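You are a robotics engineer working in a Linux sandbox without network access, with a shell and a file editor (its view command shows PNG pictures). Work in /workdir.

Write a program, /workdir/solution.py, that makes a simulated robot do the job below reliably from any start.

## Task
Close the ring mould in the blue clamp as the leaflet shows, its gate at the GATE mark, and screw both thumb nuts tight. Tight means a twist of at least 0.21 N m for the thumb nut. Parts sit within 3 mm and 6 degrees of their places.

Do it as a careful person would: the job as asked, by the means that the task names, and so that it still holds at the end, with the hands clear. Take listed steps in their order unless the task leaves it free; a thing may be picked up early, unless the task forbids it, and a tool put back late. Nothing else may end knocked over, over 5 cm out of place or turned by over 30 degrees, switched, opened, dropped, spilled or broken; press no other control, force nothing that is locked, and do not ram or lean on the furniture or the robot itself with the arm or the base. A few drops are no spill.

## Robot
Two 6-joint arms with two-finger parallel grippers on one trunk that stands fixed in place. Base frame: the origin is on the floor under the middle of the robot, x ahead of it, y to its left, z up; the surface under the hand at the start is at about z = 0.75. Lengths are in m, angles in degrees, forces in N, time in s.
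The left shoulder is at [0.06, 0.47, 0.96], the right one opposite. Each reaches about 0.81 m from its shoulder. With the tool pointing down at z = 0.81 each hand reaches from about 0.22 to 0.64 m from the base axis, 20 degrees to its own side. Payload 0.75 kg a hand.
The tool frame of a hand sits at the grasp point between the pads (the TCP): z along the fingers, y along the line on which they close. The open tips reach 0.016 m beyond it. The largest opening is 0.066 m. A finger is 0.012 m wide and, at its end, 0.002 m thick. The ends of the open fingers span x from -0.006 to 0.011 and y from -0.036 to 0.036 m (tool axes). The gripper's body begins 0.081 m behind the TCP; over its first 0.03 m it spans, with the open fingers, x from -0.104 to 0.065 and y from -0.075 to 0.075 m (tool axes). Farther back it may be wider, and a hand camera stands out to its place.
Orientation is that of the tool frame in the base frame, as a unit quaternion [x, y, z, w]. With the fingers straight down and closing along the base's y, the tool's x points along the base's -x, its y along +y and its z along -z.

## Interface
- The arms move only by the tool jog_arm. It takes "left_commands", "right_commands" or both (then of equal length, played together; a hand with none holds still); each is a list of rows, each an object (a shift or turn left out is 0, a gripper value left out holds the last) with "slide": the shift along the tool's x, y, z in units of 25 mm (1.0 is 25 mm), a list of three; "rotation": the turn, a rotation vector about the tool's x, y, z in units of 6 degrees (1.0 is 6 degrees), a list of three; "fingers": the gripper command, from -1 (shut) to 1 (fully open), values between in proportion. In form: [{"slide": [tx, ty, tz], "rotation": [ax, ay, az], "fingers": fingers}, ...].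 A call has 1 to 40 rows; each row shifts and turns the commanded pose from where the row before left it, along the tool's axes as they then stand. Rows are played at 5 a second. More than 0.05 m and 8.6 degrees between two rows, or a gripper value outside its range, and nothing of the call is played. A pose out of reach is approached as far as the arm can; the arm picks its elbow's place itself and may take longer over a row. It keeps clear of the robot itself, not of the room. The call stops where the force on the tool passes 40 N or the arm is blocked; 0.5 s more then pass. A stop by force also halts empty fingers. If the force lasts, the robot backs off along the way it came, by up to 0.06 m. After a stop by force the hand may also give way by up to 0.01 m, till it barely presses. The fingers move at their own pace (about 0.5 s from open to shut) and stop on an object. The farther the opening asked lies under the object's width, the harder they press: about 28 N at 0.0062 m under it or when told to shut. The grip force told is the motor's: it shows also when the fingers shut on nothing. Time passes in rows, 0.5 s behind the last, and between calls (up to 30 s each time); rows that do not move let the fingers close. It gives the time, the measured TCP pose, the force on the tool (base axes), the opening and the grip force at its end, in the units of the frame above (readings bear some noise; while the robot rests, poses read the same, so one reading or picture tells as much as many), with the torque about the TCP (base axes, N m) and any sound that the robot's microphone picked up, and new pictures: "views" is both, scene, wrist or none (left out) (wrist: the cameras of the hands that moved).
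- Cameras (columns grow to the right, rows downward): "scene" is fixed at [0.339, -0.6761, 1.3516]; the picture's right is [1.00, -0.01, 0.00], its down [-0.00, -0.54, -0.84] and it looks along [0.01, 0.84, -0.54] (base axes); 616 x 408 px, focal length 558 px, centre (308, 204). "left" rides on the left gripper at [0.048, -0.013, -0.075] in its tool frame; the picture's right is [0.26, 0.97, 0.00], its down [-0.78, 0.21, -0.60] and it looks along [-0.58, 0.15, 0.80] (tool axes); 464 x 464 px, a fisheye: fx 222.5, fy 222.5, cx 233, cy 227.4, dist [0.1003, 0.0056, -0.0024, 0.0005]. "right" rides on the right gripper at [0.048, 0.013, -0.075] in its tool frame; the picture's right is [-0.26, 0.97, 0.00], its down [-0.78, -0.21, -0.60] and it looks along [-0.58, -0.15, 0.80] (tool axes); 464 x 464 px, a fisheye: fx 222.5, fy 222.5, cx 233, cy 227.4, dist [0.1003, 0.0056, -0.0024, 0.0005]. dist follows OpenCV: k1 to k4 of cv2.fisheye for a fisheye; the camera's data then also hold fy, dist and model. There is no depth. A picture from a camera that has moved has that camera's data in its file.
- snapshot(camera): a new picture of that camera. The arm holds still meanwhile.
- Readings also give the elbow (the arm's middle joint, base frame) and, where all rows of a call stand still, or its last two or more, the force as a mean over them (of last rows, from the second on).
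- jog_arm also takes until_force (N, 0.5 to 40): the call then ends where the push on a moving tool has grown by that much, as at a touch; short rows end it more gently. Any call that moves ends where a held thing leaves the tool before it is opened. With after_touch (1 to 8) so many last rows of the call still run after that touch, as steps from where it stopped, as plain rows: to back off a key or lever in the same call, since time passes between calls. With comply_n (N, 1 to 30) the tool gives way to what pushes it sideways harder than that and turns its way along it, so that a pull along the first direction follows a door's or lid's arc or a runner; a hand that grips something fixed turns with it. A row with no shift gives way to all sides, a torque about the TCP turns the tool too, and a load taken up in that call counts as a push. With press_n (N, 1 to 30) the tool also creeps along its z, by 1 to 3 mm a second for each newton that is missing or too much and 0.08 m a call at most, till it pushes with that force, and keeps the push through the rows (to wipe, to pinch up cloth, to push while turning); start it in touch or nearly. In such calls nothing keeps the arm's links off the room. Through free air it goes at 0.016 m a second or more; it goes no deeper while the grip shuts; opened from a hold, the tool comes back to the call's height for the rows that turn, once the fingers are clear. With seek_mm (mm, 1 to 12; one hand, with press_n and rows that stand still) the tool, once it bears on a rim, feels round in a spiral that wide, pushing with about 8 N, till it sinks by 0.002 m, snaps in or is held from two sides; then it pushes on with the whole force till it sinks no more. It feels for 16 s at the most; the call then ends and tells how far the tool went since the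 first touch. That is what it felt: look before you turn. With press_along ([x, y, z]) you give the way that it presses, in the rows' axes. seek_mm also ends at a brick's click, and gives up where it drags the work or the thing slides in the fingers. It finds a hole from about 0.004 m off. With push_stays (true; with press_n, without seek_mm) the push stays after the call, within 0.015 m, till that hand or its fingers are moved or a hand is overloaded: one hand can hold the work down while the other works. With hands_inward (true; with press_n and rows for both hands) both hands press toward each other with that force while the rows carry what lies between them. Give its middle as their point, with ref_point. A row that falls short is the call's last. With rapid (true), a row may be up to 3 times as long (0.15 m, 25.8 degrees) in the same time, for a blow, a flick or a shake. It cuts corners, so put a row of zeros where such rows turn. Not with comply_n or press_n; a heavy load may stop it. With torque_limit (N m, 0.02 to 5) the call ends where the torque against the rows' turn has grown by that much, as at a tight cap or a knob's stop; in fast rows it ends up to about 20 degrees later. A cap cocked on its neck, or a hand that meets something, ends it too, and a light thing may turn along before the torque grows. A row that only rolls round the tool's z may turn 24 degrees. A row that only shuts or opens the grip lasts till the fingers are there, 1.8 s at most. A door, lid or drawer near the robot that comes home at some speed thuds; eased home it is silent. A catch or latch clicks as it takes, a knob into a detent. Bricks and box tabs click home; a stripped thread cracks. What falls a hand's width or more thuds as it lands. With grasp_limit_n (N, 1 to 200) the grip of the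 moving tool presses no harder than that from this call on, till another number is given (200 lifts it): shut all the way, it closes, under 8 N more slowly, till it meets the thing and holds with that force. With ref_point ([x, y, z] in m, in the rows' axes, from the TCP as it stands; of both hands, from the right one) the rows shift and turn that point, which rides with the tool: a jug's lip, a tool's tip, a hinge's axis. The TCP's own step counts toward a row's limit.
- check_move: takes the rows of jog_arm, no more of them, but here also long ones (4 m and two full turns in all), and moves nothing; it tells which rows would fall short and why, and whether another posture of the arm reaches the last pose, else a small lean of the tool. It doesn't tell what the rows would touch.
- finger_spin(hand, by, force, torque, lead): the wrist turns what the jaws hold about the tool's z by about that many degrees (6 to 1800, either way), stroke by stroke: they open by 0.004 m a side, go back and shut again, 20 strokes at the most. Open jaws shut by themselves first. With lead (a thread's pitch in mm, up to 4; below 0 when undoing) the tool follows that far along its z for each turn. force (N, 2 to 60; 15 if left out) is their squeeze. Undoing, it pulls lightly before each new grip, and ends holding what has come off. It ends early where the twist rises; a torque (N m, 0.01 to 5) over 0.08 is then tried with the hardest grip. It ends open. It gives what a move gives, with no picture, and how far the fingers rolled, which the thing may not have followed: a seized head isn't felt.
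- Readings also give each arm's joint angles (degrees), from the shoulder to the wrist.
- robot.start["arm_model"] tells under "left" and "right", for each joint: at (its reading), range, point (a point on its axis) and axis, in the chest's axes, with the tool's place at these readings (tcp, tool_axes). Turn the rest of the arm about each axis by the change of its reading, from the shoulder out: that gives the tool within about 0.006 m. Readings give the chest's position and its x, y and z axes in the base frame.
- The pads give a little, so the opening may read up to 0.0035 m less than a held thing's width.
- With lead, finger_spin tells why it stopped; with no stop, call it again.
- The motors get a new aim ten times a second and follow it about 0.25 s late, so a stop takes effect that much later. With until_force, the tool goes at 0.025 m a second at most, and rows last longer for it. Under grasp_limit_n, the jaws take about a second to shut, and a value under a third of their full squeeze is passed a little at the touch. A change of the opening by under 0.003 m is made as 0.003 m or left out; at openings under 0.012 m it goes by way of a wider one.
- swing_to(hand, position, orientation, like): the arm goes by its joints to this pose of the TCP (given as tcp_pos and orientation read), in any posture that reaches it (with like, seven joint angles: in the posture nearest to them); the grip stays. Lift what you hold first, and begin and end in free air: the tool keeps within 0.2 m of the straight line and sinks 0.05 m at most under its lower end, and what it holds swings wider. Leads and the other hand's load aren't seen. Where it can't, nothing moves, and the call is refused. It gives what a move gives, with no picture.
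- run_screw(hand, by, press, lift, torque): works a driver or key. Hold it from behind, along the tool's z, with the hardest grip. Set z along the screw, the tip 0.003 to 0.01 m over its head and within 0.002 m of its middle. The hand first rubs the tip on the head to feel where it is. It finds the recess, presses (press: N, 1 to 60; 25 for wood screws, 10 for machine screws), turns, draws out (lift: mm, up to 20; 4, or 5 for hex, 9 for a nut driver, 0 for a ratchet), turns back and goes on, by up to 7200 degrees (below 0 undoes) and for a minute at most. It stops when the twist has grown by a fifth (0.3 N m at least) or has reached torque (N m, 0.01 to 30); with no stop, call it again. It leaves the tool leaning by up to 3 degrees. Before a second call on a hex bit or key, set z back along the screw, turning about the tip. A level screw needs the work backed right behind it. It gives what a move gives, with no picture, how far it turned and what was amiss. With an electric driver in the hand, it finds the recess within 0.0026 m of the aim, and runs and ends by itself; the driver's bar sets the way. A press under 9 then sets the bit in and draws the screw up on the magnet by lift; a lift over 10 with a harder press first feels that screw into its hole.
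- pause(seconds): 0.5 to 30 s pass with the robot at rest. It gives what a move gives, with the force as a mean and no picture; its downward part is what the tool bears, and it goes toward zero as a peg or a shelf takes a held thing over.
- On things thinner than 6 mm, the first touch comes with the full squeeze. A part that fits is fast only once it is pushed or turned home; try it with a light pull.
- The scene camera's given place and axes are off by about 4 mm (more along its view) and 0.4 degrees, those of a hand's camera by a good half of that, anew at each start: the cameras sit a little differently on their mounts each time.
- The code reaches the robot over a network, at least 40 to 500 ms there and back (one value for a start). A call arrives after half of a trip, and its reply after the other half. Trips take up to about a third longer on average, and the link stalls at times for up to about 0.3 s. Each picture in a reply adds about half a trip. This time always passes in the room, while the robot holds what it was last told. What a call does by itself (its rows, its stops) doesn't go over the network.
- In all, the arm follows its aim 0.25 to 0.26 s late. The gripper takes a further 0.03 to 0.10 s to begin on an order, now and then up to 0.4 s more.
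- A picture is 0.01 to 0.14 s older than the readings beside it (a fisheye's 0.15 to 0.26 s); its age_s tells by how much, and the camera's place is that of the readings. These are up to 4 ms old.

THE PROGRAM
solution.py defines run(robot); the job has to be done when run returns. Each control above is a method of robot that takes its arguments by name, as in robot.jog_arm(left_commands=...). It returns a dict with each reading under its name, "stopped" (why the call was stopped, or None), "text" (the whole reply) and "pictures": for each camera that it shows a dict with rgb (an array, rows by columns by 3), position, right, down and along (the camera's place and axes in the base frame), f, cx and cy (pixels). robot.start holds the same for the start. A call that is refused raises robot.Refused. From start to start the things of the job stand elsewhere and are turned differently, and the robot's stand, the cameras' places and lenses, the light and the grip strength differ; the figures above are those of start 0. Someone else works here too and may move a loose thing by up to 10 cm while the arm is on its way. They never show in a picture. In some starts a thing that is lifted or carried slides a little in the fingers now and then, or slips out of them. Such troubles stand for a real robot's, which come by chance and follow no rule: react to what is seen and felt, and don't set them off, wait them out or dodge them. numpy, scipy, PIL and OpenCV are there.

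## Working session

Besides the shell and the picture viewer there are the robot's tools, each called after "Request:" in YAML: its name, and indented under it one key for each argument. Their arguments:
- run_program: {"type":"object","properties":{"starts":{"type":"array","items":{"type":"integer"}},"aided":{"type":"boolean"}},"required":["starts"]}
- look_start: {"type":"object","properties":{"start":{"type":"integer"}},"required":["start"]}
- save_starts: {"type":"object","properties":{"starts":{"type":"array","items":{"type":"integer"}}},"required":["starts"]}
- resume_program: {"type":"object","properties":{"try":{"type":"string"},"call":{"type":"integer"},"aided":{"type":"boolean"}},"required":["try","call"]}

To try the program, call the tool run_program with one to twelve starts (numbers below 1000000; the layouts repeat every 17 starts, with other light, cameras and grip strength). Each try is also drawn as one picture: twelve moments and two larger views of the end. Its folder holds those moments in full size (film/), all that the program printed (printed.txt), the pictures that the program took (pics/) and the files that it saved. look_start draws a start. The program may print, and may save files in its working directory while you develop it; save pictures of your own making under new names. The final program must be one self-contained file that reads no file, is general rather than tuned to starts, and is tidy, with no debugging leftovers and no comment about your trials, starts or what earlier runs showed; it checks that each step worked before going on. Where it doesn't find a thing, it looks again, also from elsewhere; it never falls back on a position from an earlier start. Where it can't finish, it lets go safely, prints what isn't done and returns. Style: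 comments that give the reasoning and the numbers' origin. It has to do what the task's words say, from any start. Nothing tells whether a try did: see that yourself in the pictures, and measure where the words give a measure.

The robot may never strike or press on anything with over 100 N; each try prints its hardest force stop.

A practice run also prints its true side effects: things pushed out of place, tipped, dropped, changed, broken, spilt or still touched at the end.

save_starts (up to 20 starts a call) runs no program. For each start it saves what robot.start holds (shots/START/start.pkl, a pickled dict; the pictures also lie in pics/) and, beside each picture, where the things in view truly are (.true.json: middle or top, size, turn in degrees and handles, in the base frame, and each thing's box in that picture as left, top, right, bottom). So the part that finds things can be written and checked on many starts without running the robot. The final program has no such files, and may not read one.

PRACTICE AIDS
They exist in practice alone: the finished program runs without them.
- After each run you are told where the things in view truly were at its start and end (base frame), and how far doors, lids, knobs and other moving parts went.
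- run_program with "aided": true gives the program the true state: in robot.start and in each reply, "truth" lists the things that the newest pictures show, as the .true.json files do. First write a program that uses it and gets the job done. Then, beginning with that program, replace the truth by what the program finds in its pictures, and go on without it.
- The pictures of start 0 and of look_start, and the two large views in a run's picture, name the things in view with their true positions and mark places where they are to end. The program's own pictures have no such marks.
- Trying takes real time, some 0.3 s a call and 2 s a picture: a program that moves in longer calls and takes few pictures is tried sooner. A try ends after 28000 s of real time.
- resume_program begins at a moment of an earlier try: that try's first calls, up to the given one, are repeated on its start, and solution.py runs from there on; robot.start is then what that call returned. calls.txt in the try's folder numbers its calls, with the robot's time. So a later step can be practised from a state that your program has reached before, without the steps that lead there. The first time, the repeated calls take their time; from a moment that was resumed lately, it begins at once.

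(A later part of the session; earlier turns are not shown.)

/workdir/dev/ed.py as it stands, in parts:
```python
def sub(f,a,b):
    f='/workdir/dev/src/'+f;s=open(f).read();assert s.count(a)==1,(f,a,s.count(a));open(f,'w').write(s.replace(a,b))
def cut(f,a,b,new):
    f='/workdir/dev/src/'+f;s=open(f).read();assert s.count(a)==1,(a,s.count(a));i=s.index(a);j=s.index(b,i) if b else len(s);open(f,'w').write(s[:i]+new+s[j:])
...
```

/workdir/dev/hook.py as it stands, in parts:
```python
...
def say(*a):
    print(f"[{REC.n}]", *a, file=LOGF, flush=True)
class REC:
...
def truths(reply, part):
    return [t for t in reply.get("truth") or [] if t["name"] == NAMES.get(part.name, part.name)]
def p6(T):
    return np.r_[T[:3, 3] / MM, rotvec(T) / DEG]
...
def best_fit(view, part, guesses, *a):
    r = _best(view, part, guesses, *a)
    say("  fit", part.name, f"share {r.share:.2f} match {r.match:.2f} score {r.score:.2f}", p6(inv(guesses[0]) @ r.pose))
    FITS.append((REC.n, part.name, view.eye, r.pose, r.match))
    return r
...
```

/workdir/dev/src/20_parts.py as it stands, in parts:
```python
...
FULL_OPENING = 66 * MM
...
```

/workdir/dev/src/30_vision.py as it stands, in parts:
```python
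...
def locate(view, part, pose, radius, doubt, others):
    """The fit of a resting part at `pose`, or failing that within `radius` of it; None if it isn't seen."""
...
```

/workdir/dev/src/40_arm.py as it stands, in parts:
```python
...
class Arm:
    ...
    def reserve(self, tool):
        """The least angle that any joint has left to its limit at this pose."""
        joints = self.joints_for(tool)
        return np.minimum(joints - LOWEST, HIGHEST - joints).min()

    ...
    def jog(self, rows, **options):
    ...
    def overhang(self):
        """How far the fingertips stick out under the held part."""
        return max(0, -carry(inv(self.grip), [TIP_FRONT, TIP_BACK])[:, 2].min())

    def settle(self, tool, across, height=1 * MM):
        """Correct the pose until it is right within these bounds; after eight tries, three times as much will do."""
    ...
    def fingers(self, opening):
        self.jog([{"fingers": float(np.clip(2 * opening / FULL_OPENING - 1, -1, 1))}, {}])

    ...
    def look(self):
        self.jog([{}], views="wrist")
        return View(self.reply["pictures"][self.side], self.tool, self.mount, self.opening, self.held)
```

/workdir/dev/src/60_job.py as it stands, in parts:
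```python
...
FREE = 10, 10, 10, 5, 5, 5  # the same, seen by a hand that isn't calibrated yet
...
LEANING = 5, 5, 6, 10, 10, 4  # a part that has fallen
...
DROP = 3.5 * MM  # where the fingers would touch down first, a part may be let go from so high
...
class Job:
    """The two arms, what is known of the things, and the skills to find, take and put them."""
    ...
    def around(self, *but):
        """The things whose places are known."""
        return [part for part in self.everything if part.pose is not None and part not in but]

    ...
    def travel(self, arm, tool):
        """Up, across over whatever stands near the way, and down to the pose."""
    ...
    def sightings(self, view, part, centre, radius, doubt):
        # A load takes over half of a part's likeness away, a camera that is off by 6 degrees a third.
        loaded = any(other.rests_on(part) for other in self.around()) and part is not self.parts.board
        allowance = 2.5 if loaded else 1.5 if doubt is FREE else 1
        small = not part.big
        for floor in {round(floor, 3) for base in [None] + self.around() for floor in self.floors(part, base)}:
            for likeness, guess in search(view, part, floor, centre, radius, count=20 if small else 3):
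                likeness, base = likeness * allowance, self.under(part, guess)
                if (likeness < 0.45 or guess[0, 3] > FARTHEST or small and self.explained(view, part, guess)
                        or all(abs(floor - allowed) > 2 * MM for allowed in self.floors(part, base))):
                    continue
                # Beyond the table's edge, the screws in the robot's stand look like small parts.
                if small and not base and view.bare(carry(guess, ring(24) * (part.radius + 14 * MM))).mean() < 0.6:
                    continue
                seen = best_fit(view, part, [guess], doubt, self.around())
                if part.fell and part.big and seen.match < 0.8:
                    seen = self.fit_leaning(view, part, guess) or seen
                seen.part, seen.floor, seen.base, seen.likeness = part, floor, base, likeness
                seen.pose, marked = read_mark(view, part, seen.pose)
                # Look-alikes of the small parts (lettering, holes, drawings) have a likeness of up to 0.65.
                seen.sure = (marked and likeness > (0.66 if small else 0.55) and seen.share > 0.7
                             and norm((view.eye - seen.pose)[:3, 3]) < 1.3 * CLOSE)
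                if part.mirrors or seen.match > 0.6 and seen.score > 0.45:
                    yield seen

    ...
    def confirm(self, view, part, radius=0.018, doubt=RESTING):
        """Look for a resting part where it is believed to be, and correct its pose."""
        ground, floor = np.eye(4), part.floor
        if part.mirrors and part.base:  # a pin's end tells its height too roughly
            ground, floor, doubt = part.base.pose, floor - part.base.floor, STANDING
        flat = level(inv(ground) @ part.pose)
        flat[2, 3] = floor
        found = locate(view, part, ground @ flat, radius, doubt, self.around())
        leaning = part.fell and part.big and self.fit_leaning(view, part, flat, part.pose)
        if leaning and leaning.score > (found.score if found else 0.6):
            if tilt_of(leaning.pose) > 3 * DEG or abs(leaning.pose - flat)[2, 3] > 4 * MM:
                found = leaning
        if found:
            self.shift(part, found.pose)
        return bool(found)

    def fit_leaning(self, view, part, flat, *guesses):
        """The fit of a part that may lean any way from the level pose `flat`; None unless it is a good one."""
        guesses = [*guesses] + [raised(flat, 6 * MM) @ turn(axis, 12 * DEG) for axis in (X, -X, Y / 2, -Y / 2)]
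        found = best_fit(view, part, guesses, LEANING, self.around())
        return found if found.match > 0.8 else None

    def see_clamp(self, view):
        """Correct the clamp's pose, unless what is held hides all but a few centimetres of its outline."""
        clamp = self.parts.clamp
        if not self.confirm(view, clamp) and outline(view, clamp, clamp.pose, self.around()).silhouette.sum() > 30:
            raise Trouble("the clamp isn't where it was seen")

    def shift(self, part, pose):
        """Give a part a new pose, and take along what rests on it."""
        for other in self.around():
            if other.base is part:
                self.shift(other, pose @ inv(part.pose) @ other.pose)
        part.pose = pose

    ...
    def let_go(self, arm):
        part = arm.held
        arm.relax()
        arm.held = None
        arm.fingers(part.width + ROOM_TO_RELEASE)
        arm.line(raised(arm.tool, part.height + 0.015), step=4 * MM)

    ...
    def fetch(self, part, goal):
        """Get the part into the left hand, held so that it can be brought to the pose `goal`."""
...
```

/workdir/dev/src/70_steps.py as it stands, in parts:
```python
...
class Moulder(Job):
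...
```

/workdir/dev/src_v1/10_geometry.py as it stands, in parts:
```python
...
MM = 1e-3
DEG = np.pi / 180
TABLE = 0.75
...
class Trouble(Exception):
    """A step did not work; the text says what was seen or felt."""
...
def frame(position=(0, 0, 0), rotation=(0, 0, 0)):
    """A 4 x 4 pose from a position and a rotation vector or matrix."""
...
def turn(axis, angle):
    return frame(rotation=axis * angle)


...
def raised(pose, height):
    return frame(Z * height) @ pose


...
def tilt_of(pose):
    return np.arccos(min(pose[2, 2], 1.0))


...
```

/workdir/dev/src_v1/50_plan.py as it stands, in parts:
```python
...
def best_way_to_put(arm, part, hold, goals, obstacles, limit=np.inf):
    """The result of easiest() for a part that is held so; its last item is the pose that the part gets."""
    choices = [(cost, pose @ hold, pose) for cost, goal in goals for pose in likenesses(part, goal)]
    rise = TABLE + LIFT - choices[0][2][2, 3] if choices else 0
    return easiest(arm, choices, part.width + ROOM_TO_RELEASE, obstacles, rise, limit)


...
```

```bash
cd /workdir; grep -E "INJECT|CYCLE|PRINT|take |sink|STOP|Traceback|Error|spot|cpu" runs/052_start86/dev.log | cut -c1-220 | head -120
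```

```text
[407] take pressure plate right cost 3.3 lean 10 [ 33.93  64.99  46.95   6.47  60.57 -55.87]
[417] sink left -2.33
[433] sink left 1.01
[436] take pressure plate left cost 2.1 lean 10 [-65.04  63.37  52.99   6.34  75.14  25.49]
[450] sink left -0.81
[459] INJECT drop 0 20 [([0.422, 0.043, 0.809], 21, -126.0)] [416.98  51.09 749.87  -0.1   -0.05  37.85]
[459] PRINT Trouble: injected drop
[473] spot pressure plate True like 0.55 share 1.00 match 0.99 score 0.89 [428.02  38.69 805.24   4.13 -20.79  51.77]
[473] take pressure plate left cost 1.5 lean 11 [ -53.65   61.47   45.36   13.39   73.45 -106.92]
[493] sink left -3.53
[523] sink left 1.75
[528] CYCLE ok 0 [([0.413, 0.056, 0.8], 0)]
[528] take pressure plate left cost 2.3 lean 10 [-54.06  60.88  48.28  12.46  73.78  87.1 ]
[545] sink left -1.44
[554] INJECT drop 1 6 [([0.419, 0.05, 0.816], 16, -132.0)] [416.78  50.31 750.49  -0.1    0.19  37.7 ]
[554] PRINT Trouble: injected drop
[568] spot pressure plate False like 0.54 share 1.00 match 0.84 score 0.47 [421.09  33.42 796.41  -0.2    0.03  51.96]
[570] spot pressure plate False like 0.54 share 1.00 match 0.94 score 0.81 [422.74  44.92 812.53   6.19  14.55  46.27]
[572] spot pressure plate False like 0.56 share 0.68 match 1.00 score 0.83 [ 422.89   44.6   812.69  -18.81    5.81 -132.47]
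[574] spot pressure plate False like 0.55 share 1.00 match 0.96 score 0.84 [422.81  44.49 812.73   6.07  14.49  46.31]
[577] spot pressure plate False like 0.55 share 1.00 match 0.96 score 0.68 [425.71  44.22 811.12   6.12  15.2   44.76]
[580] spot pressure plate False like 0.55 share 1.00 match 0.95 score 0.83 [422.86  44.58 812.97   6.11  14.53  46.23]
[582] spot pressure plate False like 0.68 share 0.70 match 0.86 score 0.73 [ 422.54   45.79  812.65  -19.17    6.73 -132.43]
[584] spot pressure plate True like 0.55 share 1.00 match 0.91 score 0.56 [423.69  43.   811.52  12.63  17.83  45.22]
[584] take pressure plate left cost 1.4 lean 0 [-50.44  62.01  42.77   1.77  77.43  79.42]
[587] PRINT Trouble: the left arm can't go straight to where it is needed
[596] spot pressure plate False like 0.56 share 1.00 match 0.97 score 0.84 [422.66  44.5  812.6    6.23  14.66  46.23]
[598] spot pressure plate False like 0.56 share 1.00 match 0.92 score 0.73 [422.7   44.98 812.68   6.54  14.64  46.95]
[600] spot pressure plate False like 0.52 share 0.69 match 0.97 score 0.85 [ 423.71   44.13  815.16  -12.22    0.38 -131.56]
[602] spot pressure plate True like 0.55 share 1.00 match 0.90 score 0.58 [423.75  43.33 811.66  12.56  17.85  45.21]
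[602] take pressure plate left cost 1.4 lean 0 [-50.4   62.03  42.79   1.75  77.37  79.63]
[605] PRINT Trouble: the left arm can't go straight to where it is needed
[614] spot pressure plate False like 0.55 share 1.00 match 0.96 score 0.84 [422.5   44.62 812.62   6.2   14.66  46.28]
[616] spot pressure plate False like 0.56 share 1.00 match 0.86 score 0.68 [422.83  44.39 811.86   7.43  13.58  47.84]
[618] spot pressure plate False like 0.57 share 0.68 match 0.97 score 0.81 [ 422.8    45.59  812.21  -18.85    5.55 -132.06]
[620] spot pressure plate False like 0.54 share 1.00 match 0.87 score 0.59 [422.9   44.99 813.11   8.28  16.49  45.49]
[623] spot pressure plate False like 0.55 share 1.00 match 0.97 score 0.68 [425.49  43.94 810.68   6.24  15.07  44.52]
[626] spot pressure plate False like 0.54 share 1.00 match 0.94 score 0.83 [422.74  44.74 812.66   6.18  14.5   46.29]
[628] spot pressure plate False like 0.80 share 0.81 match 0.97 score 0.58 [425.74  36.79 790.63   0.14   0.1   51.79]
[630] spot pressure plate True like 0.55 share 1.00 match 0.82 score 0.47 [421.84  33.92 796.29  -0.12   0.    51.99]
[630] take pressure plate left cost 1.9 lean 21 [-41.97  69.31  33.26 -18.91  85.95 -83.87]
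[649] sink left -4.20
[671] sink left 2.51
[676] CYCLE ok 1 [([0.412, 0.055, 0.8], 0)]
[676] take pressure plate left cost 2.3 lean 10 [-54.04  60.86  48.36  12.46  73.75  86.99]
[691] sink left -1.64
[700] INJECT drop 2 6 [([0.406, 0.053, 0.83], 0, 41.0)] [417.1   50.73 750.37  -0.11  -0.14  37.83]
[700] PRINT Trouble: injected drop
[714] spot pressure plate True like 0.75 share 1.00 match 0.99 score 0.73 [410.63  48.01 826.89   0.06  -0.11  40.52]
[714] take pressure plate left cost 1.3 lean 0 [-50.19  57.97  47.18   2.04  77.23 -88.47]
[725] sink left -3.29
[748] sink left 3.32
[753] CYCLE ok 2 [([0.413, 0.055, 0.8], 0)]
[753] take pressure plate left cost 2.3 lean 10 [-54.07  60.91  48.28  12.46  73.78  86.97]
[765] sink left -1.42
[774] INJECT drop 3 45 [([0.417, 0.069, 0.8], 0, 72.0)] [416.74  50.33 750.28  -0.11   0.19  37.83]
[774] PRINT Trouble: injected drop
[788] spot pressure plate True like 0.77 share 1.00 match 0.99 score 0.77 [421.16  63.63 796.93   0.08  -0.04  71.67]
[788] take pressure plate left cost 2.0 lean 0 [-48.9   59.46  50.33   1.96  72.65  61.68]
[807] sink left -1.87
[831] sink left 0.43
[836] CYCLE ok 3 [([0.413, 0.055, 0.8], 0)]
[836] take pressure plate left cost 2.3 lean 10 [-54.08  60.96  48.2   12.46  73.8   87.02]
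[849] sink left -1.19
[858] INJECT drop 4 45 [([0.314, 0.082, 0.754], 180, -143.0)] [416.85  50.09 750.2   -0.14   0.07  37.76]
[858] PRINT Trouble: injected drop
[872] spot pressure plate False like 0.84 share 0.70 match 1.00 score 0.84 [319.33  77.66 750.41  -0.14   0.02  36.24]
[874] spot pressure plate True like 0.89 share 1.00 match 1.00 score 0.95 [319.09  77.54 750.02   0.25  -0.14  36.41]
[878] take pressure plate left cost 4.0 lean 10 [-64.16  52.08  75.79  14.18  57.17  74.41]
[891] sink left -0.09
[916] sink left -1.01
[921] CYCLE ok 4 [([0.413, 0.055, 0.8], 180)]
[926] PRINT done
[926] cpu 277.047732072
```

```bash
cd /workdir/dev; cat > /tmp/e3.py <<'E'
from ed import *
sub(J,'''                seen = best_fit(view, part, [guess], doubt, self.around())
                if part.fell and part.big and seen.match < 0.8:
                    seen = self.fit_leaning(view, part, guess) or seen
''','''                seen = self.or_leaning(view, part, guess, best_fit(view, part, [guess], doubt, self.around()))
''')
sub(J,'''        # A load takes over half of a part's likeness away, a camera that is off by 6 degrees a third.
''','''        # A load takes over half of a part's likeness away, a camera that is off by 6 degrees or a lean a third.
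''')
sub(J,'''1.5 if doubt is FREE else 1
''','''1.5 if doubt is FREE or part.fell and part.big else 1
''')
sub(J,'''                if part.mirrors or seen.match > 0.6 and seen.score > 0.45:''','''                if part.mirrors or seen.match > (0.8 if part.fell and part.big else 0.6) and seen.score > 0.45:''')
cut(J,'''        found = locate(view, part, ground @ flat''','''    def see_clamp''','''        found = self.or_leaning(view, part, flat, locate(view, part, ground @ flat, radius, doubt, self.around()))
        if found:
            self.shift(part, found.pose)
        return bool(found)

    def or_leaning(self, view, part, flat, found):
        """The fit `found` near the level pose `flat`, unless a big part that has fallen fits better leaning."""
        if not (part.fell and part.big):
            return found
        guesses = [raised(flat, 6 * MM) @ turn(axis, 12 * DEG) for axis in (X, -X, Y / 2, -Y / 2)]
        leaning = best_fit(view, part, guesses + [part.pose] * (part.pose is not None), LEANING, self.around())
        differs = tilt_of(leaning.pose) > 3 * DEG or abs(leaning.pose - flat)[2, 3] > 4 * MM
        better = leaning.match > 0.8 and leaning.score > (found.score if found else 0.6)
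        return leaning if differs and better else found

''')
E
PYTHONPATH=. python3 /tmp/e3.py; cat src/*.py | awk 'length>120'
cat > drops.py <<'E'

# practice only: let big parts fall over the clamp, to exercise the recoveries
LAST = 12
_put = Job.put
DONE = set()
def _put2(job, arm, base, seat, entry):
    part = arm.held
    rng = np.random.default_rng(REC.n)
    if part.big and part.name not in DONE:
        DONE.add(part.name)
        cost, _, pose = best_way_to_put(arm, part, raised(inv(arm.grip), DROP + arm.overhang()), [(0, base.pose @ seat)], job.around(part))
        for _ in range(50):
            size = rng.choice([6, 20, 40])
            t = frame([*rng.uniform(-1, 1, 2) * size * MM, entry + 0.02 if size == 6 else max(entry + 0.02, TABLE + 0.085 - pose[2, 3])]) @ pose @ turn(Z, rng.uniform(-1, 1) * size * DEG) @ inv(arm.grip)
            if arm.reserve(t) > 0: break
        job.travel(arm, t)
        arm.held = None; part.fell = True; arm.fingers(FULL_OPENING); arm.jog([{}] * 5); arm.look()
        say("INJECT drop", part.name, size, [(t["centre"], t["tilt"], t["yaw"]) for t in truths(arm.reply, part)], p6(job.parts.clamp.pose))
        raise Trouble("injected drop")
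    return _put(job, arm, base, seat, entry)
Job.put = _put2
_install = Moulder.install
def _install2(job, part, again):
    rng = np.random.default_rng(REC.n); arm = job.left
    if "lift" not in DONE and not again and part is (job.parts.core if job.robot.start["left_tcp_pos"][0] * 1e4 % 2 < 1 else job.parts.yellow):
        DONE.add("lift")
        pink = job.parts.pink; loads = [(l, l.pose) for l in job.around() if l.base is pink]; was = pink.pose
        for l, _ in loads: l.pose = None
        try:
            job.fetch(pink, pink.pose)
            t = frame([*rng.uniform(-1, 1, 2) * 5 * MM, 9 * MM]) @ was @ turn(Z, rng.uniform(-6, 6) * DEG) @ inv(arm.grip)
            arm.settle(t, 2 * MM, 2 * MM); job.let_go(arm); arm.look()
            say("INJECT lift", [(t["centre"], t["tilt"]) for t in truths(arm.reply, pink)])
        finally:
            pink.pose, pink.base = was, job.parts.clamp
            for l, p in loads: l.pose = p
    return _install(job, part, again)
Moulder.install = _install2
E
./build.sh hook.py exp.py drops.py; sed -n '/def sightings/,/def explained/p' src/60_job.py
```

```text
    def sightings(self, view, part, centre, radius, doubt):
        # A load takes over half of a part's likeness away, a camera that is off by 6 degrees or a lean a third.
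        loaded = any(other.rests_on(part) for other in self.around()) and part is not self.parts.board
        allowance = 2.5 if loaded else 1.5 if doubt is FREE or part.fell and part.big else 1
        small = not part.big
        for floor in {round(floor, 3) for base in [None] + self.around() for floor in self.floors(part, base)}:
            for likeness, guess in search(view, part, floor, centre, radius, count=20 if small else 3):
                likeness, base = likeness * allowance, self.under(part, guess)
                if (likeness < 0.45 or guess[0, 3] > FARTHEST or small and self.explained(view, part, guess)
                        or all(abs(floor - allowed) > 2 * MM for allowed in self.floors(part, base))):
                    continue
                # Beyond the table's edge, the screws in the robot's stand look like small parts.
                if small and not base and view.bare(carry(guess, ring(24) * (part.radius + 14 * MM))).mean() < 0.6:
                    continue
                seen = self.or_leaning(view, part, guess, best_fit(view, part, [guess], doubt, self.around()))
                seen.part, seen.floor, seen.base, seen.likeness = part, floor, base, likeness
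                seen.pose, marked = read_mark(view, part, seen.pose)
                # Look-alikes of the small parts (lettering, holes, drawings) have a likeness of up to 0.65.
                seen.sure = (marked and likeness > (0.66 if small else 0.55) and seen.share > 0.7
                             and norm((view.eye - seen.pose)[:3, 3]) < 1.3 * CLOSE)
                if part.mirrors or seen.match > (0.8 if part.fell and part.big else 0.6) and seen.score > 0.45:
                    yield seen

    def explained(self, view, part, pose):
```

Request:
run_program:
  starts: [130,131,132,133,134,135,136,137,138,139,140,141]
  aided: true

```text
start 130: the program ran to its end; ended at 1075 s after 643 calls; force stops 0; side effects: none; picture: runs/053_start130/film.png
truly, at the start (base frame, m): mould clamp middle [0.535, 0.164, 0.788], turned 125.0 degrees; pink mould half middle [0.345, 0.163, 0.758], turned -28.0 degrees; brass core middle [0.34, -0.068, 0.772], turned -89.0 degrees; yellow mould half middle [0.401, 0.363, 0.758], turned 39.0 degrees; pressure plate middle [0.573, -0.049, 0.766], turned -57.0 degrees; locating pin middle [0.335, 0.012, 0.766], turned -89.0 degrees; spacer middle [0.378, 0.002, 0.767], turned -89.0 degrees; locating pin middle [0.336, -0.028, 0.766], turned -89.0 degrees; spacer middle [0.379, -0.058, 0.767], turned -89.0 degrees; thumb nut middle [0.423, 0.003, 0.77], turned -89.0 degrees; thumb nut middle [0.424, -0.057, 0.77], turned -89.0 degrees; fittings board middle [0.381, -0.028, 0.756], turned -89.0 degrees; plate rest middle [0.573, -0.049, 0.756], turned -57.0 degrees
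truly, at the end (base frame, m): mould clamp middle [0.493, 0.205, 0.788], turned 113.0 degrees; pink mould half middle [0.493, 0.204, 0.772], turned 113.0 degrees; yellow mould half middle [0.493, 0.204, 0.788], turned 113.0 degrees; pressure plate middle [0.493, 0.204, 0.8], turned -66.0 degrees; spacer middle [0.515, 0.154, 0.809], turned 119.0 degrees; spacer middle [0.472, 0.255, 0.809], turned 142.0 degrees; thumb nut middle [0.515, 0.154, 0.829], turned 51.0 degrees; thumb nut middle [0.472, 0.255, 0.829], turned -150.0 degrees; ring case middle [0.405, 0.535, 0.769], turned -94.0 degrees; ring case middle [0.49, 0.535, 0.769], turned -89.0 degrees; pad middle [0.49, 0.575, 0.753], turned -90.0 degrees; counterweight middle [0.575, -0.481, 0.767], turned -90.0 degrees; ring case middle [0.575, 0.535, 0.769], turned -86.0 degrees; counterweight middle [0.575, -0.549, 0.767], turned -90.0 degrees; fittings board middle [0.382, -0.027, 0.756], turned -90.0 degrees; weight board middle [0.605, -0.515, 0.765], turned -90.0 degrees

start 131: the program ran to its end; ended at 2267 s after 1009 calls; force stops 0; side effects: none; picture: runs/053_start131/film.png
truly, at the start (base frame, m): mould clamp middle [0.509, 0.056, 0.788], turned 42.0 degrees; pink mould half middle [0.523, 0.221, 0.758], turned -122.0 degrees; brass core middle [0.366, -0.183, 0.772], turned -93.0 degrees; yellow mould half middle [0.401, 0.251, 0.758], turned 87.0 degrees; pressure plate middle [0.544, -0.139, 0.766], turned -95.0 degrees; locating pin middle [0.368, -0.103, 0.766], turned -93.0 degrees; spacer middle [0.409, -0.116, 0.767], turned -93.0 degrees; locating pin middle [0.365, -0.143, 0.766], turned -93.0 degrees; spacer middle [0.406, -0.176, 0.767], turned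 -93.0 degrees; thumb nut middle [0.454, -0.118, 0.77], turned -93.0 degrees; thumb nut middle [0.451, -0.178, 0.77], turned -93.0 degrees; fittings board middle [0.41, -0.146, 0.756], turned -93.0 degrees; plate rest middle [0.544, -0.139, 0.756], turned -95.0 degrees
truly, at the end (base frame, m): mould clamp middle [0.422, 0.09, 0.788], turned 16.0 degrees; pink mould half middle [0.422, 0.089, 0.772], turned 16.0 degrees; yellow mould half middle [0.422, 0.089, 0.788], turned 16.0 degrees; pressure plate middle [0.422, 0.089, 0.8], turned 16.0 degrees; spacer middle [0.369, 0.074, 0.809], turned -101.0 degrees; spacer middle [0.474, 0.104, 0.809], turned -26.0 degrees; thumb nut middle [0.475, 0.105, 0.829], turned 138.0 degrees; thumb nut middle [0.369, 0.074, 0.829], turned 150.0 degrees; ring case middle [0.355, 0.435, 0.769], turned -94.0 degrees; ring case middle [0.44, 0.435, 0.769], turned -89.0 degrees; ring case middle [0.355, 0.515, 0.769], turned -87.0 degrees; pad middle [0.44, 0.475, 0.753], turned -90.0 degrees; ring case middle [0.44, 0.515, 0.769], turned -85.0 degrees; fittings board middle [0.41, -0.146, 0.756], turned -93.0 degrees; ring case middle [0.525, 0.435, 0.769], turned -86.0 degrees; ring case middle [0.525, 0.515, 0.769], turned -93.0 degrees

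start 132: the program ran to its end; ended at 1146 s after 691 calls; force stops 0; side effects: none; picture: runs/053_start132/film.png
truly, at the start (base frame, m): mould clamp middle [0.523, 0.213, 0.788], turned -164.0 degrees; pink mould half middle [0.365, 0.198, 0.758], turned 115.0 degrees; brass core middle [0.347, -0.023, 0.772], turned -115.0 degrees; yellow mould half middle [0.556, 0.348, 0.758], turned 107.0 degrees; pressure plate middle [0.547, 0.054, 0.766], turned -91.0 degrees; locating pin middle [0.377, 0.051, 0.766], turned -115.0 degrees; spacer middle [0.411, 0.025, 0.767], turned -115.0 degrees; locating pin middle [0.361, 0.015, 0.766], turned -115.0 degrees; spacer middle [0.386, -0.03, 0.767], turned -115.0 degrees; thumb nut middle [0.452, 0.006, 0.77], turned -115.0 degrees; thumb nut middle [0.427, -0.048, 0.77], turned -115.0 degrees; fittings board middle [0.402, -0.004, 0.756], turned -115.0 degrees; plate rest middle [0.547, 0.054, 0.756], turned -91.0 degrees
truly, at the end (base frame, m): mould clamp middle [0.512, 0.221, 0.788], turned -156.0 degrees; pink mould half middle [0.512, 0.221, 0.772], turned -156.0 degrees; yellow mould half middle [0.512, 0.221, 0.788], turned -156.0 degrees; pressure plate middle [0.512, 0.221, 0.8], turned 24.0 degrees; spacer middle [0.562, 0.243, 0.809], turned -93.0 degrees; spacer middle [0.462, 0.199, 0.809], turned -124.0 degrees; thumb nut middle [0.462, 0.199, 0.829], turned 128.0 degrees; thumb nut middle [0.562, 0.243, 0.829], turned 170.0 degrees; counterweight middle [0.575, -0.481, 0.767], turned -90.0 degrees; pad middle [0.49, 0.575, 0.753], turned -90.0 degrees; ring case middle [0.575, 0.535, 0.769], turned -86.0 degrees; counterweight middle [0.575, -0.549, 0.767], turned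 -90.0 degrees; weight board middle [0.605, -0.515, 0.765], turned -90.0 degrees; fittings board middle [0.402, -0.004, 0.756], turned -115.0 degrees; counterweight middle [0.645, -0.549, 0.767], turned -90.0 degrees; plate rest middle [0.547, 0.054, 0.756], turned -91.0 degrees

start 133: the program ran to its end; ended at 927 s after 471 calls; force stops 0; side effects: none; picture: runs/053_start133/film.png
truly, at the start (base frame, m): mould clamp middle [0.495, 0.152, 0.788], turned 156.0 degrees; pink mould half middle [0.314, 0.172, 0.758], turned 142.0 degrees; brass core middle [0.323, -0.073, 0.772], turned -79.0 degrees; yellow mould half middle [0.522, 0.305, 0.758], turned 156.0 degrees; pressure plate middle [0.526, -0.02, 0.766], turned -86.0 degrees; locating pin middle [0.306, 0.005, 0.766], turned -79.0 degrees; spacer middle [0.349, 0.003, 0.767], turned -79.0 degrees; locating pin middle [0.313, -0.035, 0.766], turned -79.0 degrees; spacer middle [0.36, -0.056, 0.767], turned -79.0 degrees; thumb nut middle [0.393, 0.011, 0.77], turned -79.0 degrees; thumb nut middle [0.404, -0.048, 0.77], turned -79.0 degrees; fittings board middle [0.357, -0.026, 0.756], turned -79.0 degrees; plate rest middle [0.526, -0.02, 0.756], turned -86.0 degrees; mould leaflet middle [0.748, 0.166, 0.883], turned -102.0 degrees
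truly, at the end (base frame, m): mould clamp middle [0.469, 0.174, 0.788], turned 165.0 degrees; pink mould half middle [0.469, 0.175, 0.772], turned 165.0 degrees; brass core middle [0.466, 0.163, 0.781], turned -30.0 degrees; yellow mould half middle [0.497, 0.168, 0.787], turned 164.0 degrees; pressure plate middle [0.526, -0.02, 0.766], turned -86.0 degrees; spacer middle [0.349, 0.004, 0.767], turned -80.0 degrees; locating pin middle [0.462, 0.203, 0.781], turned -49.0 degrees; spacer middle [0.359, -0.055, 0.767], turned -80.0 degrees; thumb nut middle [0.393, 0.012, 0.77], turned -80.0 degrees; thumb nut middle [0.403, -0.047, 0.77], turned -80.0 degrees; fittings board middle [0.357, -0.025, 0.756], turned -80.0 degrees; plate rest middle [0.526, -0.02, 0.756], turned -86.0 degrees; counterweight middle [0.525, -0.481, 0.767], turned -90.0 degrees; counterweight middle [0.525, -0.549, 0.767], turned -90.0 degrees; weight board middle [0.555, -0.515, 0.765], turned -90.0 degrees; counterweight middle [0.595, -0.549, 0.767], turned -90.0 degrees
ATTEMPTS} times")
<run_path>.Trouble: a step failed 8 times

start 134: the program ran to its end; ended at 2504 s after 736 calls; force stops 0; side effects: none; picture: runs/053_start134/film.png
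truly, at the start (base frame, m): mould clamp middle [0.393, 0.138, 0.788], turned 92.0 degrees; pink mould half middle [0.278, 0.189, 0.758], turned 166.0 degrees; brass core middle [0.35, -0.12, 0.772], turned -58.0 degrees; yellow mould half middle [0.501, 0.284, 0.758], turned -108.0 degrees; pressure plate middle [0.53, 0.024, 0.766], turned -110.0 degrees; locating pin middle [0.305, -0.054, 0.766], turned -58.0 degrees; spacer middle [0.346, -0.04, 0.767], turned -58.0 degrees; locating pin middle [0.326, -0.088, 0.766], turned -58.0 degrees; spacer middle [0.377, -0.091, 0.767], turned -58.0 degrees; thumb nut middle [0.384, -0.016, 0.77], turned -58.0 degrees; thumb nut middle [0.416, -0.067, 0.77], turned -58.0 degrees; fittings board middle [0.364, -0.064, 0.756], turned -58.0 degrees; plate rest middle [0.53, 0.024, 0.756], turned -110.0 degrees; mould leaflet middle [0.709, 0.238, 0.883], turned -85.0 degrees; ring case middle [0.355, 0.535, 0.769], turned -94.0 degrees; ring case middle [0.44, 0.535, 0.769], turned -89.0 degrees
truly, at the end (base frame, m): mould clamp middle [0.393, 0.138, 0.788], turned 92.0 degrees; pink mould half middle [0.392, 0.138, 0.772], turned 92.0 degrees; yellow mould half middle [0.391, 0.138, 0.788], turned 92.0 degrees; pressure plate middle [0.412, 0.131, 0.82], turned -89.0 degrees; spacer middle [0.345, -0.039, 0.767], turned -58.0 degrees; spacer middle [0.377, -0.09, 0.767], turned -58.0 degrees; thumb nut middle [0.384, -0.016, 0.77], turned -58.0 degrees; thumb nut middle [0.415, -0.067, 0.77], turned -58.0 degrees; mould leaflet middle [0.709, 0.238, 0.883], turned -85.0 degrees; fittings board middle [0.364, -0.063, 0.756], turned -58.0 degrees; plate rest middle [0.53, 0.024, 0.756], turned -110.0 degrees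; pad middle [0.44, 0.575, 0.753], turned -90.0 degrees
ATTEMPTS} times")
<run_path>.Trouble: a step failed 8 times

start 135: the program ran to its end; ended at 1565 s after 850 calls; force stops 0; side effects: none; picture: runs/053_start135/film.png
truly, at the start (base frame, m): mould clamp middle [0.455, 0.105, 0.788], turned -58.0 degrees; pink mould half middle [0.284, 0.063, 0.758], turned 84.0 degrees; brass core middle [0.346, -0.136, 0.772], turned -80.0 degrees; yellow mould half middle [0.413, 0.263, 0.758], turned -149.0 degrees; pressure plate middle [0.516, -0.074, 0.766], turned -109.0 degrees; locating pin middle [0.329, -0.058, 0.766], turned -80.0 degrees; spacer middle [0.373, -0.061, 0.767], turned -80.0 degrees; locating pin middle [0.336, -0.097, 0.766], turned -80.0 degrees; spacer middle [0.383, -0.12, 0.767], turned -80.0 degrees; thumb nut middle [0.417, -0.053, 0.77], turned -80.0 degrees; thumb nut middle [0.427, -0.112, 0.77], turned -80.0 degrees; fittings board middle [0.381, -0.09, 0.756], turned -80.0 degrees; plate rest middle [0.516, -0.074, 0.756], turned -109.0 degrees; ring case middle [0.355, 0.485, 0.769], turned -94.0 degrees; mould leaflet middle [0.734, 0.106, 0.883], turned -90.0 degrees; ring case middle [0.44, 0.485, 0.769], turned -89.0 degrees
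truly, at the end (base frame, m): mould clamp middle [0.441, 0.131, 0.788], turned -58.0 degrees; pink mould half middle [0.441, 0.131, 0.772], turned -58.0 degrees; yellow mould half middle [0.442, 0.131, 0.788], turned -58.0 degrees; pressure plate middle [0.441, 0.132, 0.8], turned -58.0 degrees; spacer middle [0.412, 0.177, 0.809], turned 115.0 degrees; spacer middle [0.469, 0.084, 0.809], turned -36.0 degrees; thumb nut middle [0.411, 0.178, 0.829], turned 179.0 degrees; thumb nut middle [0.47, 0.084, 0.829], turned 165.0 degrees; ring case middle [0.355, 0.485, 0.769], turned -94.0 degrees; ring case middle [0.44, 0.485, 0.769], turned -89.0 degrees; ring case middle [0.355, 0.565, 0.769], turned -87.0 degrees; pad middle [0.44, 0.525, 0.753], turned -90.0 degrees; ring case middle [0.525, 0.485, 0.769], turned -86.0 degrees; fittings board middle [0.38, -0.089, 0.756], turned -80.0 degrees; counterweight middle [0.525, -0.531, 0.767], turned -90.0 degrees; ring case middle [0.525, 0.565, 0.769], turned -93.0 degrees

start 136: the program ran to its end; ended at 2413 s after 655 calls; force stops 0; side effects: none; picture: runs/053_start136/film.png
truly, at the start (base frame, m): mould clamp middle [0.437, 0.118, 0.788], turned -166.0 degrees; pink mould half middle [0.29, 0.145, 0.758], turned 114.0 degrees; brass core middle [0.318, -0.118, 0.772], turned -104.0 degrees; yellow mould half middle [0.457, 0.238, 0.758], turned 83.0 degrees; pressure plate middle [0.493, -0.088, 0.766], turned -87.0 degrees; locating pin middle [0.334, -0.039, 0.766], turned -104.0 degrees; spacer middle [0.372, -0.059, 0.767], turned -104.0 degrees; locating pin middle [0.324, -0.078, 0.766], turned -104.0 degrees; spacer middle [0.358, -0.117, 0.767], turned -104.0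 degrees; thumb nut middle [0.416, -0.07, 0.77], turned -104.0 degrees; thumb nut middle [0.402, -0.128, 0.77], turned -104.0 degrees; fittings board middle [0.368, -0.089, 0.756], turned -104.0 degrees; plate rest middle [0.493, -0.088, 0.756], turned -87.0 degrees
truly, at the end (base frame, m): mould clamp middle [0.437, 0.118, 0.788], turned -166.0 degrees; pink mould half middle [0.437, 0.118, 0.772], turned -166.0 degrees; brass core middle [0.44, 0.106, 0.781], turned -58.0 degrees; yellow mould half middle [0.473, 0.147, 0.798], turned -168.0 degrees; pressure plate middle [0.493, -0.088, 0.766], turned -87.0 degrees; locating pin middle [0.418, 0.139, 0.781], turned -74.0 degrees; spacer middle [0.372, -0.059, 0.767], turned -103.0 degrees; locating pin middle [0.444, 0.145, 0.781], turned -70.0 degrees; spacer middle [0.358, -0.117, 0.767], turned -103.0 degrees; thumb nut middle [0.416, -0.07, 0.77], turned -103.0 degrees; thumb nut middle [0.402, -0.128, 0.77], turned -103.0 degrees; fittings board middle [0.368, -0.089, 0.756], turned -103.0 degrees; plate rest middle [0.493, -0.088, 0.756], turned -87.0 degrees; counterweight middle [0.525, -0.531, 0.767], turned -90.0 degrees; counterweight middle [0.525, -0.599, 0.767], turned -90.0 degrees; weight board middle [0.555, -0.565, 0.765], turned -90.0 degrees
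ATTEMPTS} times")
<run_path>.Trouble: a step failed 8 times

start 137: the program ran to its end; ended at 2481 s after 1083 calls; force stops 0; side effects: none; picture: runs/053_start137/film.png
truly, at the start (base frame, m): mould clamp middle [0.422, 0.048, 0.788], turned 29.0 degrees; pink mould half middle [0.376, 0.201, 0.758], turned -106.0 degrees; brass core middle [0.298, -0.174, 0.772], turned -100.0 degrees; yellow mould half middle [0.29, 0.099, 0.758], turned -177.0 degrees; pressure plate middle [0.533, -0.133, 0.766], turned -96.0 degrees; locating pin middle [0.309, -0.094, 0.766], turned -100.0 degrees; spacer middle [0.348, -0.112, 0.767], turned -100.0 degrees; locating pin middle [0.302, -0.134, 0.766], turned -100.0 degrees; spacer middle [0.338, -0.171, 0.767], turned -100.0 degrees; thumb nut middle [0.393, -0.12, 0.77], turned -100.0 degrees; thumb nut middle [0.382, -0.179, 0.77], turned -100.0 degrees; fittings board middle [0.346, -0.142, 0.756], turned -100.0 degrees; plate rest middle [0.533, -0.133, 0.756], turned -96.0 degrees
truly, at the end (base frame, m): mould clamp middle [0.412, 0.057, 0.788], turned 40.0 degrees; pink mould half middle [0.412, 0.057, 0.772], turned 40.0 degrees; yellow mould half middle [0.412, 0.057, 0.788], turned 40.0 degrees; pressure plate middle [0.412, 0.056, 0.8], turned 40.0 degrees; locating pin middle [0.384, 0.037, 0.768], turned -48.0 degrees; spacer middle [0.37, 0.021, 0.809], turned -90.0 degrees; spacer middle [0.454, 0.091, 0.809], turned 15.0 degrees; thumb nut middle [0.37, 0.022, 0.829], turned -156.0 degrees; thumb nut middle [0.454, 0.092, 0.829], turned -134.0 degrees; ring case middle [0.355, 0.435, 0.769], turned -94.0 degrees; ring case middle [0.44, 0.435, 0.769], turned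 -89.0 degrees; ring case middle [0.355, 0.515, 0.769], turned -87.0 degrees; pad middle [0.44, 0.475, 0.753], turned -90.0 degrees; ring case middle [0.44, 0.515, 0.769], turned -85.0 degrees; fittings board middle [0.346, -0.142, 0.756], turned -100.0 degrees; ring case middle [0.525, 0.435, 0.769], turned -86.0 degrees

start 138: the program ran to its end; ended at 2567 s after 577 calls; force stops 0; side effects: none; picture: runs/053_start138/film.png
truly, at the start (base frame, m): mould clamp middle [0.481, 0.195, 0.788], turned -145.0 degrees; pink mould half middle [0.478, 0.355, 0.758], turned 161.0 degrees; brass core middle [0.361, -0.084, 0.772], turned -96.0 degrees; yellow mould half middle [0.325, 0.068, 0.758], turned -100.0 degrees; pressure plate middle [0.538, -0.012, 0.766], turned -78.0 degrees; locating pin middle [0.366, -0.004, 0.766], turned -96.0 degrees; spacer middle [0.407, -0.019, 0.767], turned -96.0 degrees; locating pin middle [0.362, -0.044, 0.766], turned -96.0 degrees; spacer middle [0.401, -0.078, 0.767], turned -96.0 degrees; thumb nut middle [0.452, -0.023, 0.77], turned -96.0 degrees; thumb nut middle [0.445, -0.083, 0.77], turned -96.0 degrees; fittings board middle [0.407, -0.049, 0.756], turned -96.0 degrees; plate rest middle [0.538, -0.012, 0.756], turned -78.0 degrees; mould leaflet middle [0.715, 0.076, 0.883], turned -86.0 degrees
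truly, at the end (base frame, m): mould clamp middle [0.481, 0.195, 0.788], turned -145.0 degrees; pink mould half middle [0.481, 0.194, 0.772], turned -145.0 degrees; brass core middle [0.487, 0.185, 0.781], turned -41.0 degrees; yellow mould half middle [0.526, 0.198, 0.788], turned -131.0 degrees; pressure plate middle [0.538, -0.012, 0.766], turned -78.0 degrees; locating pin middle [0.477, 0.223, 0.781], turned -65.0 degrees; spacer middle [0.407, -0.018, 0.767], turned -96.0 degrees; locating pin middle [0.454, 0.206, 0.781], turned -109.0 degrees; spacer middle [0.4, -0.078, 0.767], turned -96.0 degrees; thumb nut middle [0.452, -0.023, 0.77], turned -96.0 degrees; thumb nut middle [0.445, -0.083, 0.77], turned -96.0 degrees; fittings board middle [0.407, -0.048, 0.756], turned -96.0 degrees; mould leaflet middle [0.715, 0.076, 0.883], turned -86.0 degrees; plate rest middle [0.538, -0.012, 0.756], turned -78.0 degrees; ring case middle [0.525, 0.535, 0.769], turned -86.0 degrees; pad middle [0.44, 0.575, 0.753], turned -90.0 degrees
ATTEMPTS} times")
<run_path>.Trouble: a step failed 8 times

start 139: the program ran to its end; ended at 3273 s after 812 calls; force stops 0; side effects: none; picture: runs/053_start139/film.png
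truly, at the start (base frame, m): mould clamp middle [0.482, 0.16, 0.788], turned -83.0 degrees; pink mould half middle [0.389, 0.327, 0.758], turned 48.0 degrees; brass core middle [0.317, -0.113, 0.772], turned -80.0 degrees; yellow mould half middle [0.34, 0.19, 0.758], turned -97.0 degrees; pressure plate middle [0.504, -0.061, 0.766], turned -121.0 degrees; locating pin middle [0.301, -0.035, 0.766], turned -80.0 degrees; spacer middle [0.344, -0.037, 0.767], turned -80.0 degrees; locating pin middle [0.308, -0.074, 0.766], turned -80.0 degrees; spacer middle [0.354, -0.096, 0.767], turned -80.0 degrees; thumb nut middle [0.388, -0.03, 0.77], turned -80.0 degrees; thumb nut middle [0.398, -0.089, 0.77], turned -80.0 degrees; fittings board middle [0.352, -0.066, 0.756], turned -80.0 degrees; plate rest middle [0.504, -0.061, 0.756], turned -121.0 degrees; counterweight middle [0.525, -0.481, 0.767], turned -90.0 degrees; mould leaflet middle [0.73, 0.097, 0.883], turned -83.0 degrees
truly, at the end (base frame, m): mould clamp middle [0.482, 0.16, 0.788], turned -83.0 degrees; pink mould half middle [0.482, 0.16, 0.772], turned -83.0 degrees; yellow mould half middle [0.483, 0.16, 0.788], turned -83.0 degrees; pressure plate middle [0.465, 0.161, 0.816], turned 97.0 degrees; spacer middle [0.344, -0.037, 0.767], turned -81.0 degrees; spacer middle [0.354, -0.096, 0.767], turned -81.0 degrees; thumb nut middle [0.389, -0.029, 0.77], turned -81.0 degrees; thumb nut middle [0.398, -0.088, 0.77], turned -81.0 degrees; plate rest middle [0.504, -0.061, 0.756], turned -121.0 degrees; fittings board middle [0.352, -0.066, 0.756], turned -81.0 degrees; mould leaflet middle [0.731, 0.096, 0.883], turned -84.0 degrees; counterweight middle [0.525, -0.481, 0.767], turned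 -90.0 degrees; counterweight middle [0.525, -0.549, 0.767], turned -90.0 degrees; weight board middle [0.555, -0.515, 0.765], turned -90.0 degrees; stop rod middle [0.655, -0.48, 0.81], turned -90.0 degrees; counterweight middle [0.595, -0.549, 0.767], turned -90.0 degrees
ATTEMPTS} times")
<run_path>.Trouble: a step failed 8 times

start 140: the program ran to its end; ended at 2827 s after 730 calls; force stops 0; side effects: none; picture: runs/053_start140/film.png
truly, at the start (base frame, m): mould clamp middle [0.463, 0.06, 0.788], turned -119.0 degrees; pink mould half middle [0.425, 0.217, 0.758], turned 178.0 degrees; brass core middle [0.243, -0.155, 0.772], turned -102.0 degrees; yellow mould half middle [0.307, 0.103, 0.758], turned -83.0 degrees; pressure plate middle [0.502, -0.137, 0.766], turned -67.0 degrees; locating pin middle [0.257, -0.076, 0.766], turned -102.0 degrees; spacer middle [0.296, -0.094, 0.767], turned -102.0 degrees; locating pin middle [0.248, -0.115, 0.766], turned -102.0 degrees; spacer middle [0.283, -0.153, 0.767], turned -102.0 degrees; thumb nut middle [0.34, -0.103, 0.77], turned -102.0 degrees; thumb nut middle [0.327, -0.162, 0.77], turned -102.0 degrees; fittings board middle [0.292, -0.124, 0.756], turned -102.0 degrees; stop rod middle [0.605, -0.58, 0.81], turned -90.0 degrees; plate rest middle [0.502, -0.137, 0.756], turned -67.0 degrees; counterweight middle [0.475, -0.581, 0.767], turned -90.0 degrees; weight board middle [0.505, -0.615, 0.765], turned -90.0 degrees
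truly, at the end (base frame, m): mould clamp middle [0.444, 0.073, 0.788], turned -136.0 degrees; pink mould half middle [0.444, 0.073, 0.772], turned -136.0 degrees; brass core middle [0.453, 0.064, 0.781], turned -72.0 degrees; yellow mould half middle [0.422, 0.041, 0.788], turned -136.0 degrees; pressure plate middle [0.502, -0.137, 0.766], turned -67.0 degrees; locating pin middle [0.437, 0.1, 0.781], turned -40.0 degrees; spacer middle [0.295, -0.093, 0.767], turned -102.0 degrees; spacer middle [0.282, -0.152, 0.767], turned -102.0 degrees; thumb nut middle [0.339, -0.102, 0.77], turned -102.0 degrees; thumb nut middle [0.326, -0.161, 0.77], turned -102.0 degrees; mould leaflet middle [0.701, 0.14, 0.883], turned -91.0 degrees; fittings board middle [0.291, -0.123, 0.756], turned -102.0 degrees; plate rest middle [0.502, -0.137, 0.756], turned -67.0 degrees; ring case middle [0.475, 0.435, 0.769], turned -86.0 degrees; ring case middle [0.39, 0.435, 0.769], turned -89.0 degrees; ring case middle [0.475, 0.515, 0.769], turned -93.0 degrees
ATTEMPTS} times")
<run_path>.Trouble: a step failed 8 times

start 141: the program ran to its end; ended at 3415 s after 1015 calls; force stops 0; side effects: none; picture: runs/053_start141/film.png
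truly, at the start (base frame, m): mould clamp middle [0.45, 0.108, 0.788], turned -33.0 degrees; pink mould half middle [0.292, 0.288, 0.758], turned 82.0 degrees; brass core middle [0.27, -0.206, 0.772], turned -85.0 degrees; yellow mould half middle [0.422, 0.289, 0.758], turned 145.0 degrees; pressure plate middle [0.451, -0.138, 0.766], turned -88.0 degrees; locating pin middle [0.261, -0.126, 0.766], turned -85.0 degrees; spacer middle [0.303, -0.133, 0.767], turned -85.0 degrees; locating pin middle [0.264, -0.166, 0.766], turned -85.0 degrees; spacer middle [0.308, -0.193, 0.767], turned -85.0 degrees; thumb nut middle [0.348, -0.129, 0.77], turned -85.0 degrees; thumb nut middle [0.353, -0.189, 0.77], turned -85.0 degrees; fittings board middle [0.309, -0.163, 0.756], turned -85.0 degrees; plate rest middle [0.451, -0.138, 0.756], turned -88.0 degrees; counterweight middle [0.475, -0.581, 0.767], turned -90.0 degrees; stop rod middle [0.605, -0.58, 0.81], turned -90.0 degrees
truly, at the end (base frame, m): mould clamp middle [0.431, 0.124, 0.788], turned -32.0 degrees; pink mould half middle [0.432, 0.124, 0.772], turned -32.0 degrees; brass core middle [0.438, 0.134, 0.781], turned -68.0 degrees; yellow mould half middle [0.462, 0.094, 0.788], turned -38.0 degrees; pressure plate middle [0.451, -0.138, 0.766], turned -88.0 degrees; locating pin middle [0.407, 0.11, 0.781], turned -64.0 degrees; spacer middle [0.303, -0.133, 0.767], turned -85.0 degrees; locating pin middle [0.43, 0.096, 0.781], turned 160.0 degrees; spacer middle [0.296, -0.165, 0.767], turned -86.0 degrees; thumb nut middle [0.348, -0.13, 0.77], turned -85.0 degrees; thumb nut middle [0.353, -0.189, 0.77], turned -85.0 degrees; mould leaflet middle [0.703, 0.11, 0.883], turned -83.0 degrees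; fittings board middle [0.309, -0.163, 0.756], turned -85.0 degrees; plate rest middle [0.451, -0.138, 0.756], turned -88.0 degrees; ring case middle [0.475, 0.435, 0.769], turned -86.0 degrees; ring case middle [0.39, 0.435, 0.769], turned -89.0 degrees
ATTEMPTS} times")
<run_path>.Trouble: a step failed 8 times
```

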